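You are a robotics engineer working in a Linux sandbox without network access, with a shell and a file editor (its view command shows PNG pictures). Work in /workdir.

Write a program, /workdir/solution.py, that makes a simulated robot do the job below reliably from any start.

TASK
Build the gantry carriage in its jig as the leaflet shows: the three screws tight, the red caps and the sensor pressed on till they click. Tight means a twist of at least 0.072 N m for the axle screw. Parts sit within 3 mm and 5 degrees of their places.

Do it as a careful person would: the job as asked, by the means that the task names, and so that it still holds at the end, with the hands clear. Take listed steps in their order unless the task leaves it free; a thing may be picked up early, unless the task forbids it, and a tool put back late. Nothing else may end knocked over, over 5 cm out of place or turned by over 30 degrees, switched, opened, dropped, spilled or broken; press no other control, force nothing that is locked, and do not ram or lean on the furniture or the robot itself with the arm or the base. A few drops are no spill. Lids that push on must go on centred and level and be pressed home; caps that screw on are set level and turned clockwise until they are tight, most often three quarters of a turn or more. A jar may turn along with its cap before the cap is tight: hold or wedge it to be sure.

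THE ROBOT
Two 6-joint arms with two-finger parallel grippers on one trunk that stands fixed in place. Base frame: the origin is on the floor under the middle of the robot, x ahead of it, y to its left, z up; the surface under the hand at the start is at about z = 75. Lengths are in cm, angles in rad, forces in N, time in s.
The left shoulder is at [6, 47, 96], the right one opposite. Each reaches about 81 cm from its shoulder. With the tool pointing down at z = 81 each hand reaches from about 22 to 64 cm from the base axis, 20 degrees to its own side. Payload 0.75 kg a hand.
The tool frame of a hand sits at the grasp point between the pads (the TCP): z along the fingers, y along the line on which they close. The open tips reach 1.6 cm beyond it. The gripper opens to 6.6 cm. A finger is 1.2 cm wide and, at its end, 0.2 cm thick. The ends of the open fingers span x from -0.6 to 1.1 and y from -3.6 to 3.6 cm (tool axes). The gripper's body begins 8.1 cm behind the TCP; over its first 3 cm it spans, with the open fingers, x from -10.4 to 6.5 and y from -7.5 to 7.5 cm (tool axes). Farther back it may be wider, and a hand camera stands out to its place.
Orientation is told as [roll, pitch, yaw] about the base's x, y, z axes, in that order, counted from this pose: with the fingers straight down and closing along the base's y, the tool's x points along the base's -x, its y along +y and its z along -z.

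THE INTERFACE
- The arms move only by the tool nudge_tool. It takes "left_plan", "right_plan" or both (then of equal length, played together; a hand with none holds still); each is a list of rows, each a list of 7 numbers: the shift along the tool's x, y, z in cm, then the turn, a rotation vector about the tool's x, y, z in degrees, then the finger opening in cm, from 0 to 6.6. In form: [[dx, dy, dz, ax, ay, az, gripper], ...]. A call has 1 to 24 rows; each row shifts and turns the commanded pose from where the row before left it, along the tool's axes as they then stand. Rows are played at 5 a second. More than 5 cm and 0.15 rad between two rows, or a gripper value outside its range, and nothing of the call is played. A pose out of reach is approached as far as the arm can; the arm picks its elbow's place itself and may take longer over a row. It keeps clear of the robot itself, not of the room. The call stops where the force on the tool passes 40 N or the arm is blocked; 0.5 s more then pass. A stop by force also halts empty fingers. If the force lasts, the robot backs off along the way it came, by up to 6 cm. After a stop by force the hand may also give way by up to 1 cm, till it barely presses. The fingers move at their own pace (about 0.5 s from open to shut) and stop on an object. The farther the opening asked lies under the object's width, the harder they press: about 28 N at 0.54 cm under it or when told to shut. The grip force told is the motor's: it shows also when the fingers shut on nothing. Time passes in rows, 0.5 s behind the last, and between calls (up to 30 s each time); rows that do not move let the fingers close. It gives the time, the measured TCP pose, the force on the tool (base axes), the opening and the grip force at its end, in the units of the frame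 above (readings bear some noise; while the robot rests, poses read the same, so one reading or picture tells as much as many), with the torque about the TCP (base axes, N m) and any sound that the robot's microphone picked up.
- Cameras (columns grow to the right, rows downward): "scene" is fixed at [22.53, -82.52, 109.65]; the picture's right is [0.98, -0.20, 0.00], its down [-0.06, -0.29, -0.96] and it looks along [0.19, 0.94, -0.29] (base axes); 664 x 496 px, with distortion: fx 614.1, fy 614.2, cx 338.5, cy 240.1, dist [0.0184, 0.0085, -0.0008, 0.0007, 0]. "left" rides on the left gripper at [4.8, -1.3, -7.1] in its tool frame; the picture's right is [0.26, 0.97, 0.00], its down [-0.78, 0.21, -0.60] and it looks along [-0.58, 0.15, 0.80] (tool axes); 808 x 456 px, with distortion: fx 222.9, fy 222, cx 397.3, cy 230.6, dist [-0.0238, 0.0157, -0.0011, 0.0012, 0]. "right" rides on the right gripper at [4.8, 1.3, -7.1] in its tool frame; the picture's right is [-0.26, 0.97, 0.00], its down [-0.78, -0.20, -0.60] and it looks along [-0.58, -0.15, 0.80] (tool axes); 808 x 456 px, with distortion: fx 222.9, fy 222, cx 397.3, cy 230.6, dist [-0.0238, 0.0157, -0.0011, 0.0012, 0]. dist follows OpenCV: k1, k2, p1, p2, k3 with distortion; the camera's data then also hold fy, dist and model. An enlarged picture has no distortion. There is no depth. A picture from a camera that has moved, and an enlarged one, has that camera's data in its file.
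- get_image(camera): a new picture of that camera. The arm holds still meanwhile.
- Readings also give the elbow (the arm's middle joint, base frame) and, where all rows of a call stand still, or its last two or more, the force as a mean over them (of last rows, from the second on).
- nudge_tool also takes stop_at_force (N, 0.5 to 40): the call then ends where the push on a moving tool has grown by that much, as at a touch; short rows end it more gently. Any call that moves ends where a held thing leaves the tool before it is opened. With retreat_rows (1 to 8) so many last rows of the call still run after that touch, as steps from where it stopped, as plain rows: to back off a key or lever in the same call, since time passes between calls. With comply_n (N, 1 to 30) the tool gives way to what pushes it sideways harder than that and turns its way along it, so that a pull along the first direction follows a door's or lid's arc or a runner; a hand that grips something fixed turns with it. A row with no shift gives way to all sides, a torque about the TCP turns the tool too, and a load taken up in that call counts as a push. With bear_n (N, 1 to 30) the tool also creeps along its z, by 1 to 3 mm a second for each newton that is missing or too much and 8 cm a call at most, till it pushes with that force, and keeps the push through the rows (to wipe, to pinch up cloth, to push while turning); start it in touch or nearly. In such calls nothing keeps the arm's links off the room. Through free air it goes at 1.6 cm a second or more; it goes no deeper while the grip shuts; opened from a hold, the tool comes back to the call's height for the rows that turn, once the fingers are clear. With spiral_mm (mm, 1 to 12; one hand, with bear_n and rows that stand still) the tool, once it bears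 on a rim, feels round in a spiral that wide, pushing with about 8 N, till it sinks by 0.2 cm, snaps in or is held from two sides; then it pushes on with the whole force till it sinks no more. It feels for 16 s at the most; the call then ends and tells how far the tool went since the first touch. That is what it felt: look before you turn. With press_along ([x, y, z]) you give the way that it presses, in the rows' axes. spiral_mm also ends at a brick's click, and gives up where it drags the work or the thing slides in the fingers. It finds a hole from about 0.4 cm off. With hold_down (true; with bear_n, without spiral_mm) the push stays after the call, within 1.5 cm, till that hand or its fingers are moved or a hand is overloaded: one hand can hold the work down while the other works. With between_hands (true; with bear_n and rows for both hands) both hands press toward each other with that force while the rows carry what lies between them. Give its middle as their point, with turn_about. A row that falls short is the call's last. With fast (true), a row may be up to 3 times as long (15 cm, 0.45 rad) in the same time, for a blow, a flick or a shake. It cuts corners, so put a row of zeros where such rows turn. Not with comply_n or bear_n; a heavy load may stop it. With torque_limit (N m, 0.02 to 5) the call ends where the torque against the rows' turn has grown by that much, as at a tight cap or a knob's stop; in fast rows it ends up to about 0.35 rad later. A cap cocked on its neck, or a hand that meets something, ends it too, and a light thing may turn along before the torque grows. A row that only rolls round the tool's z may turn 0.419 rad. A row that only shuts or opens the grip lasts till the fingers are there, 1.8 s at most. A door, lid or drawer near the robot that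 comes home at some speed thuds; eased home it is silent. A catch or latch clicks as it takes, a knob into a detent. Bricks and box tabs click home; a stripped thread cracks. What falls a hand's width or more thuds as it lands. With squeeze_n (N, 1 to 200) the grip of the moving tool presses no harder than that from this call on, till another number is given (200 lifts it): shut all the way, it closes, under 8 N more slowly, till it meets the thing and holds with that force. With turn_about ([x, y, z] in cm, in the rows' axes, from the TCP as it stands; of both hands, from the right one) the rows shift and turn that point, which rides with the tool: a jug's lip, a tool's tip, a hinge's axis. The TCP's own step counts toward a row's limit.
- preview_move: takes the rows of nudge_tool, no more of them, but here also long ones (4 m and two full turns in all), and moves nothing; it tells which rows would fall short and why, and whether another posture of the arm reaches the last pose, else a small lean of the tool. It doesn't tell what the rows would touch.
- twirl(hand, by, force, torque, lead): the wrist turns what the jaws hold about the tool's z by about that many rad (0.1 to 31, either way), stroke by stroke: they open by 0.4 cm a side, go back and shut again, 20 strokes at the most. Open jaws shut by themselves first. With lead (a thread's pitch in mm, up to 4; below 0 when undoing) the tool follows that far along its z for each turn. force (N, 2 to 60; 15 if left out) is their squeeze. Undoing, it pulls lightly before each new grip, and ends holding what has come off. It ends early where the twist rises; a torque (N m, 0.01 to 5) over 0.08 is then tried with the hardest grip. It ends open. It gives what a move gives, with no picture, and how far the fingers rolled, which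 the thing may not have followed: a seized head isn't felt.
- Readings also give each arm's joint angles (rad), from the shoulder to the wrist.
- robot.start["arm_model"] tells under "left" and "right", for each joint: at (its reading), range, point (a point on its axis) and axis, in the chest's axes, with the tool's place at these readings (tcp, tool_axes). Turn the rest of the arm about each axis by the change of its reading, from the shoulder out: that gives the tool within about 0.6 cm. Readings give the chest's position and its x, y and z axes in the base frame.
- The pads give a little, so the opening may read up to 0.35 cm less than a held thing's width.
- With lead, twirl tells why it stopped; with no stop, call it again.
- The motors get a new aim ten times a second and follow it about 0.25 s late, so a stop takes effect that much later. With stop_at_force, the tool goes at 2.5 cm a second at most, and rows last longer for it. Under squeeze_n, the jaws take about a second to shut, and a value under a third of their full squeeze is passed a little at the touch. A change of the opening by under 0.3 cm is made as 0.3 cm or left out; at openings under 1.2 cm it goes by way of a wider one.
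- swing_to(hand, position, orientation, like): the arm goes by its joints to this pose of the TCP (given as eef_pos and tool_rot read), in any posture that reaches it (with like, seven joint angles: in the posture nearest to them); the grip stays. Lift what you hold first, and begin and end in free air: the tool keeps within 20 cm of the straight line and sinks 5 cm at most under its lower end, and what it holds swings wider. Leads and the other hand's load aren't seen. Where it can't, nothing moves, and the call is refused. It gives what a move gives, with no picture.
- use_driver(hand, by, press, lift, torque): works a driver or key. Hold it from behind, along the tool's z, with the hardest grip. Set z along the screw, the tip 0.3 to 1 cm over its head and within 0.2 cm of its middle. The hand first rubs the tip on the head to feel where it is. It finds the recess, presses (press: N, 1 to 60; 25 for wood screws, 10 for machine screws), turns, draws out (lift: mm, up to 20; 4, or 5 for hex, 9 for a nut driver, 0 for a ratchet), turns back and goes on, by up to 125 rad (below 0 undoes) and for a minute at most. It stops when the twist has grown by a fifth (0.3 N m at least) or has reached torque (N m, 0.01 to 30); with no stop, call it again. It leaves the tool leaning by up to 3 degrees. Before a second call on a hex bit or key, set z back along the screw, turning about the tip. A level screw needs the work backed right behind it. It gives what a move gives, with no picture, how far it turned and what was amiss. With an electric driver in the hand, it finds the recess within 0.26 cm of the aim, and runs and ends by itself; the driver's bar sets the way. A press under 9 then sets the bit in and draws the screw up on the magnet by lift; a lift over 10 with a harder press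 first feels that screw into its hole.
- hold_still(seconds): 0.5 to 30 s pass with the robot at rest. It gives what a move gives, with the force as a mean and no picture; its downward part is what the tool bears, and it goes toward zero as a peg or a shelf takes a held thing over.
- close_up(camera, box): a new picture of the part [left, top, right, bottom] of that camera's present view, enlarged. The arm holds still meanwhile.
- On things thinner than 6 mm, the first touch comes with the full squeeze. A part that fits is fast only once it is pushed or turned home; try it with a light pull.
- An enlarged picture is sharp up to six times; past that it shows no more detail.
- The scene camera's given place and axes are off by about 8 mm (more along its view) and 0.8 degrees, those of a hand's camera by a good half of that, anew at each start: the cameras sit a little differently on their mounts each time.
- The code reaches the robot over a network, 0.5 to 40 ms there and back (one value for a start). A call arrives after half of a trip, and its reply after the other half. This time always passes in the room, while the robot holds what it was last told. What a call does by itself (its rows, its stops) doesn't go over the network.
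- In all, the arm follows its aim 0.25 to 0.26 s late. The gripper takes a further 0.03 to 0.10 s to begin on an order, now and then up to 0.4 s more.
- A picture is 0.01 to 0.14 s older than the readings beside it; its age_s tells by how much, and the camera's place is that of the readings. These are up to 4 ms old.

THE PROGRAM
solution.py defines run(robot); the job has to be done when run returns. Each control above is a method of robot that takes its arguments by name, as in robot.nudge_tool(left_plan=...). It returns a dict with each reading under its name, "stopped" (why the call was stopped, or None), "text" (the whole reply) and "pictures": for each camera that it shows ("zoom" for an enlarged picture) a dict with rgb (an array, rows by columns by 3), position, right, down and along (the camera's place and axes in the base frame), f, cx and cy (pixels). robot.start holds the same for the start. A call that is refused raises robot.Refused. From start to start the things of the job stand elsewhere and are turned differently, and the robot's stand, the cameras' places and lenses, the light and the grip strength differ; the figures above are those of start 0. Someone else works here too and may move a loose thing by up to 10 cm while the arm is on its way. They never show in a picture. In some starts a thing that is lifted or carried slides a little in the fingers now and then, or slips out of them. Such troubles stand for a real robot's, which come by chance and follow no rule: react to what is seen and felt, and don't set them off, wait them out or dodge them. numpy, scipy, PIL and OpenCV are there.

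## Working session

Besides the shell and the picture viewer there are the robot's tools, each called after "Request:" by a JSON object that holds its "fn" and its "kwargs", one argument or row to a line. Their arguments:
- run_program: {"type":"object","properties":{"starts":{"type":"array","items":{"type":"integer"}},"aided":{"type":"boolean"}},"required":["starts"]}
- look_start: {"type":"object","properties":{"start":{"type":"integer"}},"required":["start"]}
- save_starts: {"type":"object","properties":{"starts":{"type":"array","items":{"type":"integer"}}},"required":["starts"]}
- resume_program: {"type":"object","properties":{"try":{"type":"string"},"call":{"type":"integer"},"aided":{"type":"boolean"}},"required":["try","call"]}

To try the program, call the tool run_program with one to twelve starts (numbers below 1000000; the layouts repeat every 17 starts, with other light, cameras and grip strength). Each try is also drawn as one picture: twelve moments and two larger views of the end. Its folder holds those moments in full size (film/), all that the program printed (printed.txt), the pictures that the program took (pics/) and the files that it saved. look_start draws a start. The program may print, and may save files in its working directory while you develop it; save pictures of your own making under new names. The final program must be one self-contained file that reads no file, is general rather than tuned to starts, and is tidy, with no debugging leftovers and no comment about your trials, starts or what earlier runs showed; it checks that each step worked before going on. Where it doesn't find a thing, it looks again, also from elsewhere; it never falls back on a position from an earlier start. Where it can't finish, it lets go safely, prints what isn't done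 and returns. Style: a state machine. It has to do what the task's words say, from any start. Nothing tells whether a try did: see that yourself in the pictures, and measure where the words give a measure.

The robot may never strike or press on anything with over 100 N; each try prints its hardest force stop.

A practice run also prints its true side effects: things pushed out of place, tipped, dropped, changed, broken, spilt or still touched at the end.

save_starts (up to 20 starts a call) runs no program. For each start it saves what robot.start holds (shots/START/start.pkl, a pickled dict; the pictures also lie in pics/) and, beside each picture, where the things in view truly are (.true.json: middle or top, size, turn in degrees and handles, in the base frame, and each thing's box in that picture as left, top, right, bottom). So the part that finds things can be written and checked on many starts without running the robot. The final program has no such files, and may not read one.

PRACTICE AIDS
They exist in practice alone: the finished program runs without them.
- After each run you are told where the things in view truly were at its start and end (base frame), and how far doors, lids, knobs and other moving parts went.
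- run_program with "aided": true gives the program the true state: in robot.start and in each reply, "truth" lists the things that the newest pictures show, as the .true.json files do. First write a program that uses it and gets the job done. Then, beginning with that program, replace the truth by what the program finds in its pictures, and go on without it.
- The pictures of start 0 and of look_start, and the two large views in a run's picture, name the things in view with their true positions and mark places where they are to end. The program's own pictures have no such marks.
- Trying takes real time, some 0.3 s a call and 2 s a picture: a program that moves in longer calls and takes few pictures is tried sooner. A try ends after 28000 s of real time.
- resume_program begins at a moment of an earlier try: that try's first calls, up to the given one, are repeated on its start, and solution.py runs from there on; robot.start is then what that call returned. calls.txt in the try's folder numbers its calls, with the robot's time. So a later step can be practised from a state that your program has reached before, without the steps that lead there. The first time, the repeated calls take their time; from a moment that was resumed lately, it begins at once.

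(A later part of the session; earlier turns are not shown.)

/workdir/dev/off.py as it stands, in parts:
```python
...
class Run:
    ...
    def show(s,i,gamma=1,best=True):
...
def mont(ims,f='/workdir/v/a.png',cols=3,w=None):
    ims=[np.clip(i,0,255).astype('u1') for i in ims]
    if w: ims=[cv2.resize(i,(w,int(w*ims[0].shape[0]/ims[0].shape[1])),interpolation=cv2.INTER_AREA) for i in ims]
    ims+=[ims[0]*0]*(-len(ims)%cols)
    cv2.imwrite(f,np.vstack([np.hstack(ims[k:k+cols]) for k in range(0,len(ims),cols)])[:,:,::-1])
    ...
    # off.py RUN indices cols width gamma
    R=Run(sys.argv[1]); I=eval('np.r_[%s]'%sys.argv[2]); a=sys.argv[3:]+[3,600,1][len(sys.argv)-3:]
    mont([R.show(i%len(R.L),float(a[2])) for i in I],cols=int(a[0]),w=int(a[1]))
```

Request:
{"fn": "run_program", "kwargs": {
  "starts": [105,110,112,11,115,116,117,111],
  "aided": true
}}

```text
start 105: the program ran to its end; ended at 144 s after 140 calls; force stops 0; side effects: none; picture: runs/049_start105/film.png
truly, at the start (base frame, cm): round spacer middle [41.9, -12.4, 75.5], turned -148.0 degrees; round spacer middle [50.8, 17.1, 75.5], turned 27.0 degrees; hexagon spacer middle [63.4, 15.4, 75.5], turned -120.0 degrees; round spacer middle [55.9, -5.3, 75.5], turned -27.0 degrees; round spacer middle [36.8, 34.9, 75.5], turned -85.0 degrees; hexagon spacer middle [61.6, 26.4, 75.5], turned 136.0 degrees; guide wheel middle [61.3, -7.4, 75.5], turned -99.0 degrees; guide wheel middle [60.2, 34.3, 75.5], turned 3.0 degrees; guide wheel middle [60.3, 10.2, 75.5], turned 166.0 degrees; tool plate middle [40.2, 25.1, 76.6], turned -176.0 degrees; belt idler middle [35.2, -27.6, 75.7], turned 113.0 degrees; belt idler middle [60.7, 2.8, 75.7], turned -113.0 degrees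; axle screw middle [31.1, 8.4, 75.3], turned -103.0 degrees; axle screw middle [37.1, -13.0, 75.3], turned -38.0 degrees; axle screw middle [42.2, -17.0, 75.3], turned 132.0 degrees; idler cap middle [51.0, -10.2, 75.5], turned 49.0 degrees
truly, at the end (base frame, cm): round spacer middle [41.9, -12.4, 75.5], turned -148.0 degrees; round spacer middle [50.8, 17.1, 75.5], turned 27.0 degrees; hexagon spacer middle [63.4, 15.4, 75.5], turned -120.0 degrees; round spacer middle [55.9, -5.3, 75.5], turned -27.0 degrees; round spacer middle [36.8, 34.9, 75.5], turned -85.0 degrees; hexagon spacer middle [61.6, 26.4, 75.5], turned 136.0 degrees; guide wheel middle [61.3, -7.4, 75.5], turned -99.0 degrees; guide wheel middle [60.2, 34.3, 75.5], turned 3.0 degrees; guide wheel middle [60.3, 10.2, 75.5], turned 166.0 degrees; tool plate middle [40.2, 25.1, 76.6], turned -176.0 degrees; belt idler middle [35.2, -27.6, 75.7], turned 113.0 degrees; belt idler middle [60.7, 2.8, 75.7], turned -113.0 degrees; axle screw middle [31.1, 8.4, 75.3], turned -103.0 degrees; axle screw middle [37.1, -13.0, 75.3], turned -38.0 degrees; axle screw middle [42.2, -17.0, 75.3], turned 132.0 degrees; idler cap middle [51.0, -10.2, 75.5], turned 49.0 degrees
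left 24 NEXT_STEP calls 140 cpu 8 wall 131 | parts [4, 2, 2, 1, 3, 2, 2, 1]

start 110: the program ran to its end; ended at 147 s after 140 calls; force stops 0; side effects: none; picture: runs/049_start110/film.png
truly, at the start (base frame, cm): round spacer middle [29.4, -11.7, 75.5], turned 11.0 degrees; round spacer middle [43.1, 35.2, 75.5], turned -116.0 degrees; hexagon spacer middle [35.4, 6.4, 75.5], turned 164.0 degrees; round spacer middle [60.3, -3.8, 75.5], turned -175.0 degrees; round spacer middle [64.5, -14.7, 75.5], turned -85.0 degrees; hexagon spacer middle [59.3, -10.9, 75.5], turned -143.0 degrees; guide wheel middle [44.8, 10.0, 75.5], turned -140.0 degrees; guide wheel middle [52.5, 18.8, 75.5], turned -91.0 degrees; guide wheel middle [54.9, 5.8, 75.5], turned 24.0 degrees; tool plate middle [38.1, 24.1, 76.6], turned 167.0 degrees; belt idler middle [38.8, -31.6, 75.7], turned -49.0 degrees; belt idler middle [43.0, -19.9, 75.7], turned -130.0 degrees; axle screw middle [30.3, 8.3, 75.3], turned 179.0 degrees; axle screw middle [30.0, 2.6, 75.3], turned 171.0 degrees; axle screw middle [37.4, -16.7, 75.3], turned -161.0 degrees; idler cap middle [57.3, -14.8, 75.5], turned 92.0 degrees
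truly, at the end (base frame, cm): round spacer middle [29.4, -11.7, 75.5], turned 11.0 degrees; round spacer middle [43.1, 35.2, 75.5], turned -116.0 degrees; hexagon spacer middle [35.4, 6.4, 75.5], turned 164.0 degrees; round spacer middle [60.3, -3.8, 75.5], turned -175.0 degrees; round spacer middle [64.5, -14.7, 75.5], turned -85.0 degrees; hexagon spacer middle [59.3, -10.9, 75.5], turned -143.0 degrees; guide wheel middle [44.8, 10.0, 75.5], turned -140.0 degrees; guide wheel middle [52.5, 18.8, 75.5], turned -91.0 degrees; guide wheel middle [54.9, 5.8, 75.5], turned 24.0 degrees; tool plate middle [38.1, 24.1, 76.6], turned 167.0 degrees; belt idler middle [38.8, -31.6, 75.7], turned -49.0 degrees; belt idler middle [43.0, -19.9, 75.7], turned -130.0 degrees; axle screw middle [30.3, 8.3, 75.3], turned 179.0 degrees; axle screw middle [30.0, 2.6, 75.3], turned 171.0 degrees; axle screw middle [37.4, -16.7, 75.3], turned -161.0 degrees; idler cap middle [57.3, -14.8, 75.5], turned 92.0 degrees
left 24 NEXT_STEP calls 140 cpu 9 wall 143 | parts [4, 2, 3, 1, 3, 2, 2, 1]

start 112: the program ran to its end; ended at 143 s after 139 calls; force stops 0; side effects: none; picture: runs/049_start112/film.png
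truly, at the start (base frame, cm): round spacer middle [30.5, -19.4, 75.5], turned -173.0 degrees; round spacer middle [46.3, -21.0, 75.5], turned 128.0 degrees; hexagon spacer middle [53.6, -2.8, 75.5], turned -168.0 degrees; round spacer middle [23.5, -12.6, 75.5], turned -91.0 degrees; round spacer middle [28.0, -9.8, 75.5], turned -39.0 degrees; hexagon spacer middle [27.3, 25.7, 75.5], turned 47.0 degrees; guide wheel middle [41.2, 2.1, 75.5], turned -31.0 degrees; guide wheel middle [51.1, 4.7, 75.5], turned 80.0 degrees; guide wheel middle [41.5, 17.6, 75.5], turned -72.0 degrees; tool plate middle [29.6, 9.9, 76.6], turned -99.0 degrees; belt idler middle [25.1, -19.6, 75.7], turned 82.0 degrees; belt idler middle [58.0, -33.0, 75.7], turned -154.0 degrees; axle screw middle [32.1, -9.8, 75.7], turned -164.0 degrees; axle screw middle [56.2, -10.6, 75.3], turned 131.0 degrees; axle screw middle [41.3, -41.4, 75.3], turned -37.0 degrees; idler cap middle [37.3, -30.8, 75.5], turned -15.0 degrees
truly, at the end (base frame, cm): round spacer middle [30.5, -19.4, 75.5], turned -173.0 degrees; round spacer middle [46.3, -21.0, 75.5], turned 128.0 degrees; hexagon spacer middle [53.6, -2.8, 75.5], turned -168.0 degrees; round spacer middle [23.5, -12.6, 75.5], turned -91.0 degrees; round spacer middle [28.0, -9.8, 75.5], turned -39.0 degrees; hexagon spacer middle [27.3, 25.7, 75.5], turned 47.0 degrees; guide wheel middle [41.2, 2.1, 75.5], turned -31.0 degrees; guide wheel middle [51.1, 4.7, 75.5], turned 80.0 degrees; guide wheel middle [41.5, 17.6, 75.5], turned -72.0 degrees; tool plate middle [29.6, 9.9, 76.6], turned -99.0 degrees; belt idler middle [25.1, -19.6, 75.7], turned 82.0 degrees; belt idler middle [58.0, -33.0, 75.7], turned -154.0 degrees; axle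 screw middle [32.1, -9.8, 75.7], turned -164.0 degrees; axle screw middle [56.2, -10.6, 75.3], turned 131.0 degrees; axle screw middle [41.3, -41.4, 75.3], turned -37.0 degrees; idler cap middle [37.3, -30.8, 75.5], turned -15.0 degrees
left 24 NEXT_STEP calls 139 cpu 9 wall 131 | parts [4, 2, 3, 1, 5, 2, 2, 1]

start 11: the program ran to its end; ended at 144 s after 136 calls; force stops 0; side effects: none; picture: runs/049_start11/film.png
truly, at the start (base frame, cm): round spacer middle [48.5, 20.6, 75.5], turned -98.0 degrees; round spacer middle [31.5, 11.1, 75.5], turned 97.0 degrees; hexagon spacer middle [55.9, 14.4, 75.5], turned -160.0 degrees; round spacer middle [41.9, 21.1, 75.5], turned 133.0 degrees; round spacer middle [31.0, 26.3, 75.5], turned -126.0 degrees; hexagon spacer middle [60.4, 2.0, 75.5], turned -87.0 degrees; guide wheel middle [33.1, 3.8, 75.5], turned -153.0 degrees; guide wheel middle [55.8, 25.6, 75.5], turned -108.0 degrees; guide wheel middle [51.6, 32.8, 75.5], turned 112.0 degrees; tool plate middle [36.8, 39.7, 76.6], turned -137.0 degrees; belt idler middle [42.0, 27.4, 75.7], turned 82.0 degrees; belt idler middle [56.1, -0.7, 75.7], turned 68.0 degrees; axle screw middle [32.3, -1.8, 75.3], turned 171.0 degrees; axle screw middle [37.9, -18.9, 75.3], turned -163.0 degrees; axle screw middle [29.7, -9.2, 75.3], turned 130.0 degrees; idler cap middle [54.5, 20.8, 75.5], turned -17.0 degrees
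truly, at the end (base frame, cm): round spacer middle [48.5, 20.6, 75.5], turned -98.0 degrees; round spacer middle [31.5, 11.1, 75.5], turned 97.0 degrees; hexagon spacer middle [55.9, 14.4, 75.5], turned -160.0 degrees; round spacer middle [41.9, 21.1, 75.5], turned 133.0 degrees; round spacer middle [31.0, 26.3, 75.5], turned -126.0 degrees; hexagon spacer middle [60.4, 2.0, 75.5], turned -87.0 degrees; guide wheel middle [33.1, 3.8, 75.5], turned -153.0 degrees; guide wheel middle [55.8, 25.6, 75.5], turned -108.0 degrees; guide wheel middle [51.6, 32.8, 75.5], turned 112.0 degrees; tool plate middle [36.8, 39.7, 76.6], turned -137.0 degrees; belt idler middle [42.0, 27.4, 75.7], turned 82.0 degrees; belt idler middle [56.1, -0.7, 75.7], turned 68.0 degrees; axle screw middle [32.3, -1.8, 75.3], turned 171.0 degrees; axle screw middle [37.9, -18.9, 75.3], turned -163.0 degrees; axle screw middle [29.7, -9.2, 75.3], turned 130.0 degrees; idler cap middle [54.5, 20.8, 75.5], turned -17.0 degrees
left 24 NEXT_STEP calls 136 cpu 8 wall 132 | parts [4, 2, 3, 1, 3, 2, 2, 1]

start 115: the program ran to its end; ended at 141 s after 139 calls; force stops 0; side effects: none; picture: runs/049_start115/film.png
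truly, at the start (base frame, cm): round spacer middle [56.9, 13.2, 75.5], turned -167.0 degrees; round spacer middle [56.9, -2.5, 75.5], turned 107.0 degrees; hexagon spacer middle [66.0, 27.9, 75.5], turned 15.0 degrees; round spacer middle [37.2, 29.4, 75.5], turned 96.0 degrees; round spacer middle [31.4, 0.8, 75.5], turned 110.0 degrees; hexagon spacer middle [46.2, 24.0, 75.5], turned -152.0 degrees; guide wheel middle [45.2, 15.2, 75.5], turned -58.0 degrees; guide wheel middle [39.2, 35.4, 75.5], turned 108.0 degrees; guide wheel middle [58.6, 18.6, 75.5], turned -82.0 degrees; tool plate middle [31.7, 14.9, 76.6], turned -92.0 degrees; belt idler middle [54.9, -10.5, 75.7], turned 103.0 degrees; belt idler middle [45.4, -37.0, 75.7], turned 162.0 degrees; axle screw middle [52.1, -15.0, 75.3], turned 30.0 degrees; axle screw middle [55.8, 4.5, 75.3], turned -52.0 degrees; axle screw middle [29.3, -15.8, 75.3], turned 170.0 degrees; idler cap middle [40.6, -37.1, 75.5], turned -43.0 degrees
truly, at the end (base frame, cm): round spacer middle [56.9, 13.2, 75.5], turned -167.0 degrees; round spacer middle [56.9, -2.5, 75.5], turned 107.0 degrees; hexagon spacer middle [66.0, 27.9, 75.5], turned 15.0 degrees; round spacer middle [37.2, 29.4, 75.5], turned 96.0 degrees; round spacer middle [31.4, 0.8, 75.5], turned 110.0 degrees; hexagon spacer middle [46.2, 24.0, 75.5], turned -152.0 degrees; guide wheel middle [45.2, 15.2, 75.5], turned -58.0 degrees; guide wheel middle [39.2, 35.4, 75.5], turned 108.0 degrees; guide wheel middle [58.6, 18.6, 75.5], turned -82.0 degrees; tool plate middle [31.7, 14.9, 76.6], turned -92.0 degrees; belt idler middle [54.9, -10.5, 75.7], turned 103.0 degrees; belt idler middle [45.4, -37.0, 75.7], turned 162.0 degrees; axle screw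 middle [52.1, -15.0, 75.3], turned 30.0 degrees; axle screw middle [55.8, 4.5, 75.3], turned -52.0 degrees; axle screw middle [29.3, -15.8, 75.3], turned 170.0 degrees; idler cap middle [40.6, -37.1, 75.5], turned -43.0 degrees
left 24 NEXT_STEP calls 139 cpu 8 wall 132 | parts [4, 2, 3, 1, 3, 2, 2, 1]

start 116: the program ran to its end; ended at 145 s after 137 calls; force stops 0; side effects: none; picture: runs/049_start116/film.png
truly, at the start (base frame, cm): round spacer middle [31.7, -13.9, 75.5], turned 30.0 degrees; round spacer middle [48.6, -1.1, 75.5], turned -112.0 degrees; hexagon spacer middle [46.3, 18.2, 75.5], turned 47.0 degrees; round spacer middle [50.3, 19.2, 75.5], turned 103.0 degrees; round spacer middle [54.3, 10.5, 75.5], turned 167.0 degrees; hexagon spacer middle [22.7, 1.2, 75.5], turned 2.0 degrees; guide wheel middle [28.5, 5.9, 75.5], turned -80.0 degrees; guide wheel middle [39.8, 26.0, 75.5], turned -176.0 degrees; guide wheel middle [29.5, 34.2, 75.5], turned 67.0 degrees; tool plate middle [28.8, 21.3, 76.6], turned -101.0 degrees; belt idler middle [52.7, 5.5, 75.7], turned 11.0 degrees; belt idler middle [37.1, -19.5, 75.7], turned -152.0 degrees; axle screw middle [56.9, -1.6, 75.3], turned 74.0 degrees; axle screw middle [49.1, -9.0, 75.3], turned 126.0 degrees; axle screw middle [31.3, -25.8, 75.3], turned 101.0 degrees; idler cap middle [21.3, -32.1, 75.5], turned 138.0 degrees
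truly, at the end (base frame, cm): round spacer middle [31.7, -13.9, 75.5], turned 30.0 degrees; round spacer middle [48.6, -1.1, 75.5], turned -112.0 degrees; hexagon spacer middle [46.3, 18.2, 75.5], turned 47.0 degrees; round spacer middle [50.3, 19.2, 75.5], turned 103.0 degrees; round spacer middle [54.3, 10.5, 75.5], turned 167.0 degrees; hexagon spacer middle [22.7, 1.2, 75.5], turned 2.0 degrees; guide wheel middle [28.5, 5.9, 75.5], turned -80.0 degrees; guide wheel middle [39.8, 26.0, 75.5], turned -176.0 degrees; guide wheel middle [29.5, 34.2, 75.5], turned 67.0 degrees; tool plate middle [28.8, 21.3, 76.6], turned -101.0 degrees; belt idler middle [52.7, 5.5, 75.7], turned 11.0 degrees; belt idler middle [37.1, -19.5, 75.7], turned -152.0 degrees; axle screw middle [56.9, -1.6, 75.3], turned 74.0 degrees; axle screw middle [49.1, -9.0, 75.3], turned 126.0 degrees; axle screw middle [31.3, -25.8, 75.3], turned 101.0 degrees; idler cap middle [21.3, -32.1, 75.5], turned 138.0 degrees
left 24 NEXT_STEP calls 137 cpu 9 wall 134 | parts [4, 2, 3, 1, 3, 2, 2, 0]

start 117: the program ran to its end; ended at 144 s after 138 calls; force stops 0; side effects: none; picture: runs/049_start117/film.png
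truly, at the start (base frame, cm): round spacer middle [46.3, 6.6, 75.5], turned 81.0 degrees; round spacer middle [38.2, -16.2, 75.5], turned -166.0 degrees; hexagon spacer middle [27.1, 0.6, 75.5], turned -81.0 degrees; round spacer middle [41.1, 10.6, 75.5], turned 105.0 degrees; round spacer middle [27.3, 5.0, 75.5], turned 139.0 degrees; hexagon spacer middle [46.3, 11.0, 75.5], turned 16.0 degrees; guide wheel middle [26.5, -10.8, 75.5], turned -28.0 degrees; guide wheel middle [36.3, 34.8, 75.5], turned -108.0 degrees; guide wheel middle [46.7, 32.7, 75.5], turned 67.0 degrees; tool plate middle [28.2, 17.9, 76.6], turned -86.0 degrees; belt idler middle [50.9, -6.7, 75.7], turned 110.0 degrees; belt idler middle [32.0, -27.8, 75.7], turned -143.0 degrees; axle screw middle [23.1, -18.7, 75.3], turned -54.0 degrees; axle screw middle [39.1, -35.6, 75.3], turned -56.0 degrees; axle screw middle [39.2, -40.9, 75.3], turned 1.0 degrees; idler cap middle [53.9, -15.3, 75.5], turned 111.0 degrees
truly, at the end (base frame, cm): round spacer middle [46.3, 6.6, 75.5], turned 81.0 degrees; round spacer middle [38.2, -16.2, 75.5], turned -166.0 degrees; hexagon spacer middle [27.1, 0.6, 75.5], turned -81.0 degrees; round spacer middle [41.1, 10.6, 75.5], turned 105.0 degrees; round spacer middle [27.3, 5.0, 75.5], turned 139.0 degrees; hexagon spacer middle [46.3, 11.0, 75.5], turned 16.0 degrees; guide wheel middle [26.5, -10.8, 75.5], turned -28.0 degrees; guide wheel middle [36.3, 34.8, 75.5], turned -108.0 degrees; guide wheel middle [46.7, 32.7, 75.5], turned 67.0 degrees; tool plate middle [28.2, 17.9, 76.6], turned -86.0 degrees; belt idler middle [50.9, -6.7, 75.7], turned 110.0 degrees; belt idler middle [32.0, -27.8, 75.7], turned -143.0 degrees; axle screw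 middle [23.1, -18.7, 75.3], turned -54.0 degrees; axle screw middle [39.1, -35.6, 75.3], turned -56.0 degrees; axle screw middle [39.2, -40.9, 75.3], turned 1.0 degrees; idler cap middle [53.9, -15.3, 75.5], turned 111.0 degrees
left 24 NEXT_STEP calls 138 cpu 8 wall 134 | parts [4, 2, 3, 1, 3, 2, 2, 1]

start 111: the program ran to its end; ended at 140 s after 134 calls; force stops 0; side effects: none; picture: runs/049_start111/film.png
truly, at the start (base frame, cm): round spacer middle [27.1, -9.5, 75.5], turned 35.0 degrees; round spacer middle [43.2, 15.3, 75.5], turned 42.0 degrees; hexagon spacer middle [55.1, -5.0, 75.5], turned 140.0 degrees; round spacer middle [55.9, -13.0, 75.5], turned 166.0 degrees; round spacer middle [54.8, 4.0, 75.5], turned -94.0 degrees; hexagon spacer middle [50.9, -16.2, 75.5], turned 3.0 degrees; guide wheel middle [45.7, 5.2, 75.5], turned 12.0 degrees; guide wheel middle [29.1, 2.0, 75.5], turned 137.0 degrees; guide wheel middle [50.2, 19.9, 75.5], turned -154.0 degrees; tool plate middle [30.9, 15.0, 76.6], turned 49.0 degrees; belt idler middle [33.9, -47.1, 75.7], turned -85.0 degrees; belt idler middle [32.4, -28.5, 75.7], turned -35.0 degrees; axle screw middle [50.5, -10.0, 75.3], turned -4.0 degrees; axle screw middle [39.7, -25.6, 75.3], turned -15.0 degrees; axle screw middle [48.1, -2.6, 75.3], turned -39.0 degrees; idler cap middle [28.8, -39.5, 75.5], turned 125.0 degrees
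truly, at the end (base frame, cm): round spacer middle [27.1, -9.5, 75.5], turned 35.0 degrees; round spacer middle [43.2, 15.3, 75.5], turned 42.0 degrees; hexagon spacer middle [55.1, -5.0, 75.5], turned 140.0 degrees; round spacer middle [55.9, -13.0, 75.5], turned 166.0 degrees; round spacer middle [54.8, 4.0, 75.5], turned -94.0 degrees; hexagon spacer middle [50.9, -16.2, 75.5], turned 3.0 degrees; guide wheel middle [45.7, 5.2, 75.5], turned 12.0 degrees; guide wheel middle [29.1, 2.0, 75.5], turned 137.0 degrees; guide wheel middle [50.2, 19.9, 75.5], turned -154.0 degrees; tool plate middle [30.9, 15.0, 76.6], turned 49.0 degrees; belt idler middle [33.9, -47.1, 75.7], turned -85.0 degrees; belt idler middle [32.4, -28.5, 75.7], turned -35.0 degrees; axle screw middle [50.5, -10.0, 75.3], turned -4.0 degrees; axle screw middle [39.7, -25.6, 75.3], turned -15.0 degrees; axle screw middle [48.1, -2.6, 75.3], turned -39.0 degrees; idler cap middle [28.8, -39.5, 75.5], turned 125.0 degrees
left 24 NEXT_STEP calls 134 cpu 8 wall 125 | parts [4, 2, 3, 1, 4, 2, 2, 1]
```

```bash
cd /workdir/dev; python3 bench.py 049_start105 049_start112 049_start116 049_start111 049_start11 | cut -c1-200; for s in 105 112 116 111; do echo == $s; grep -B1 identify ../runs/049_start$s/log.txt | awk '/pic/{p=$2} /identify/{print p,$0}' | awk '{n=NF; if ($5<0.75 || $6<0.6 || $3=="axle"|| $3=="home" || $3=="guide") print}' | cut -c1-90 | tr -s ' ' | head -30; done
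```

```text
049_start105 16 jig [44.4  5.9] 0 [55.9 61.8 53.9] []
     MISS guide wheel [61.3 -7.4]
     FALSE idler cap [ 35.5 -21.7] near belt idler 5.9
     FALSE home sensor [ 33.  -16.4] near axle screw 5.3
049_start112 16 jig [39.2 -9.3] 0 [55.8 49.8 48. ] []
     MISS axle screw [32.1 -9.8]
     FALSE axle screw [ 31.  -10.2] near axle screw 1.2
     FALSE idler cap [ 52.3 -18.2] near round spacer 6.7
     FALSE axle screw [ 51.8 -17.9] near round spacer 6.3
     FALSE axle screw [ 53.2 -17.5] near axle screw 7.6
     FALSE home sensor [ 31.4 -23.7] near round spacer 4.4
049_start116 16 jig [39.4  1. ] 0 [55.8 57.4 54.8] []
     FALSE idler cap [ 23.3 -22.4] near axle screw 8.7
049_start111 16 jig [39.4 -8.9] 0 [56.2 50.2 48.4] []
     FALSE idler cap [21.7 -2.7] near round spacer 8.7
     FALSE axle screw [ 47.8 -25.2] near axle screw 8.1
     FALSE home sensor [ 25.2 -16.2] near round spacer 6.9
049_start11 16 jig [44.1  6.1] 0 [55.6 61.4 53.5] []
     FALSE home sensor [55.2  9.8] near hexagon spacer 4.6
     FALSE idler cap [43.1 -5.1] near axle screw 11.3
{'tool plate', 'guide wheel', 'axle screw', 'hexagon spacer', 'idler cap', 'round spacer', 'belt idler'}
== 105
#16 identify guide wheel 0.94 0.99 [60.04 34.41 75.75]
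#20 identify round spacer 0.19 0.96 [30.95 7.9 75.47]
#20 identify guide wheel 0.07 1.00 [30.22 9.36 75.51]
#20 identify axle screw 0.93 0.98 [31.11 8.33 75.37]
#23 identify round spacer 0.09 0.86 [ 36.39 -12.14 75.46]
#23 identify axle screw 0.77 0.96 [ 37.09 -12.71 75.68]
#25 identify guide wheel 0.93 0.97 [60.09 10.37 75.52]
#36 identify home sensor 0.51 0.99 [ 32.7 -16.37 75.38]
#41 identify home sensor 0.57 0.99 [ 32.78 -16.5 75.32]
#42 identify round spacer 0.00 0.50 [ 42.46 -16.96 75.48]
#42 identify axle screw 0.94 0.72 [ 41.9 -17.02 75.37]
#43 identify home sensor 0.00 0.19 [ 43.92 -15.68 75.78]
#44 identify home sensor 0.00 0.07 [ 51.01 -13.22 75.78]
#46 identify home sensor 0.71 0.97 [ 33.1 -16.48 75.27]
#48 identify round spacer 0.09 0.36 [ 50.1 -10.3 75.47]
#48 identify axle screw 0.70 0.44 [50.29 -9.75 75.68]
#50 identify round spacer 0.19 0.29 [60.73 -6.18 75.43]
#50 identify axle screw 0.19 0.22 [61.1 -5.78 75.37]
#53 identify home sensor 0.00 0.14 [ 50.64 -12.36 75.78]
== 112
#12 identify guide wheel 0.83 0.99 [41.38 17.45 75.8 ]
#18 identify round spacer 0.13 0.87 [30.53 -9.43 75.56]
#18 identify axle screw 0.79 0.57 [31.63 -9.5 75.77]
#20 identify guide wheel 0.81 0.99 [40.99 1.98 75.74]
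#21 identify guide wheel 0.96 0.99 [50.8 4.57 75.74]
#31 identify home sensor 0.61 0.92 [ 31.33 -23.24 75.37]
#33 identify round spacer 0.19 0.92 [ 40.98 -41.84 75.56]
#33 identify axle screw 0.95 1.00 [ 40.94 -41.22 75.45]
#34 identify round spacer 0.05 0.69 [ 39.72 -32.53 75.56]
#34 identify axle screw 0.43 0.46 [ 40.38 -32.76 75.77]
#38 identify round spacer 0.22 0.95 [ 55.37 -11.03 75.56]
#38 identify axle screw 0.77 0.98 [ 55.87 -10.31 75.77]
#39 identify belt idler 0.16 0.40 [ 58.83 -31.51 75.76]
#41 identify home sensor 0.57 0.96 [ 31.28 -23.59 75.62]
#43 identify round spacer 0.05 0.75 [ 51.24 -18.27 75.56]
#43 identify axle screw 0.78 0.67 [ 51.74 -17.87 75.77]
#49 identify round spacer 0.06 0.36 [ 40.72 -22.77 75.58]
#49 identify axle screw 0.72 0.34 [ 41.15 -23.23 75.45]
#50 identify round spacer 0.17 0.87 [ 52.58 -17.59 75.55]
#50 identify axle screw 0.68 0.71 [ 53.09 -17.46 75.45]
#51 identify round spacer 0.07 0.70 [ 50.88 -48.15 75.56]
#51 identify axle screw 0.53 0.43 [ 51.93 -47.73 75.45]
#54 identify belt idler 0.04 0.33 [ 43.62 -37.75 75.77]
#57 identify home sensor 0.63 0.97 [ 31.22 -23.58 75.47]
== 116
#11 identify round spacer 0.38 -0.00 [29.14 34.36 75.69]
#11 identify guide wheel 0.93 1.00 [29.06 34.34 75.51]
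#12 identify round spacer 0.55 -0.00 [39.46 26.13 75.45]
#12 identify guide wheel 0.86 1.00 [39.39 26.16 75.57]
#19 identify guide wheel 0.95 0.95 [28.22 6.21 75.62]
#26 identify round spacer 0.19 0.87 [48.03 -8.03 75.51]
#26 identify axle screw 0.96 0.99 [48.88 -8.61 75.41]
#27 identify round spacer 0.21 0.98 [56.81 -1.37 75.55]
#27 identify axle screw 0.97 0.99 [56.64 -1.28 75.41]
#35 identify round spacer 0.13 0.89 [ 31.26 -26.28 75.52]
#35 identify axle screw 0.97 1.00 [ 31.39 -25.48 75.41]
#37 identify home sensor 0.21 0.38 [ 46. -18.42 75.86]
#41 identify home sensor 0.24 0.45 [ 45.4 -18.88 76.11]
#43 identify home sensor 0.33 0.17 [ 46.24 -19.01 75.77]
#45 identify home sensor 0.24 0.48 [ 45.71 -18.29 75.84]
#47 identify round spacer 0.05 0.33 [ 59.39 -36.49 75.52]
#47 identify axle screw 0.87 0.27 [ 59.68 -36.13 75.73]
#50 identify belt idler 0.01 0.52 [ 43.92 -28.78 75.72]
#52 identify round spacer 0.08 0.98 [ 31.42 -25.05 75.53]
#52 identify axle screw 0.73 0.99 [ 31.34 -25.51 75.73]
#55 identify home sensor 0.53 0.70 [ 45.85 -18.61 75.68]
== 111
#12 identify guide wheel 0.97 0.98 [49.8 20.27 75.55]
#18 identify round spacer 0.57 -0.00 [28.85 2.29 75.49]
#18 identify guide wheel 0.93 1.00 [28.85 2.4 75.64]
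#20 identify guide wheel 0.98 0.98 [45.42 5.63 75.54]
#22 identify round spacer 0.18 0.96 [47.77 -1.89 75.52]
#22 identify axle screw 0.95 0.98 [47.83 -2.11 75.42]
#24 identify round spacer 0.06 0.80 [49.62 -9.91 75.54]
#24 identify axle screw 0.89 1.00 [50.34 -9.48 75.42]
#31 identify round spacer 0.00 0.60 [47.45 -2.52 75.53]
#31 identify axle screw 0.71 0.90 [47.77 -1.95 75.74]
#37 identify round spacer 0.14 0.51 [ 40.3 -24.7 75.53]
#37 identify axle screw 0.94 0.97 [ 39.77 -24.98 75.42]
#41 identify home sensor 0.58 0.99 [ 25.02 -16. 75.49]
#44 identify home sensor 0.47 0.87 [ 25.17 -16.31 75.5 ]
#46 identify round spacer 0.05 0.75 [ 47.06 -24.68 75.53]
#46 identify axle screw 0.93 0.56 [ 47.76 -25. 75.74]
#52 identify home sensor 0.65 0.97 [ 24.96 -16.09 75.48]
```

```bash
cd /workdir/dev; cat > m.py <<'EOF'
# m.py "run:idx,idx run:idx" cols width gamma
from off import *
ims=[]
for spec in sys.argv[1].split():
    run,idx=spec.split(':'); R=Run(run if 'start' in run else run.replace('_','_start'))
    ims+=[R.show(i%len(R.L),float(sys.argv[4]) if len(sys.argv)>4 else 1) for i in eval('np.r_[%s]'%idx.replace('-',':'))]
mont(ims,cols=int(sys.argv[2]),w=int(sys.argv[3]))
EOF
python3 m.py "049_105:36,41,46,50 049_112:31,43,50,18 049_116:37,45,55,47 049_111:41,44,46,52" 4 480 0.6
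```

```text
(no output)
```

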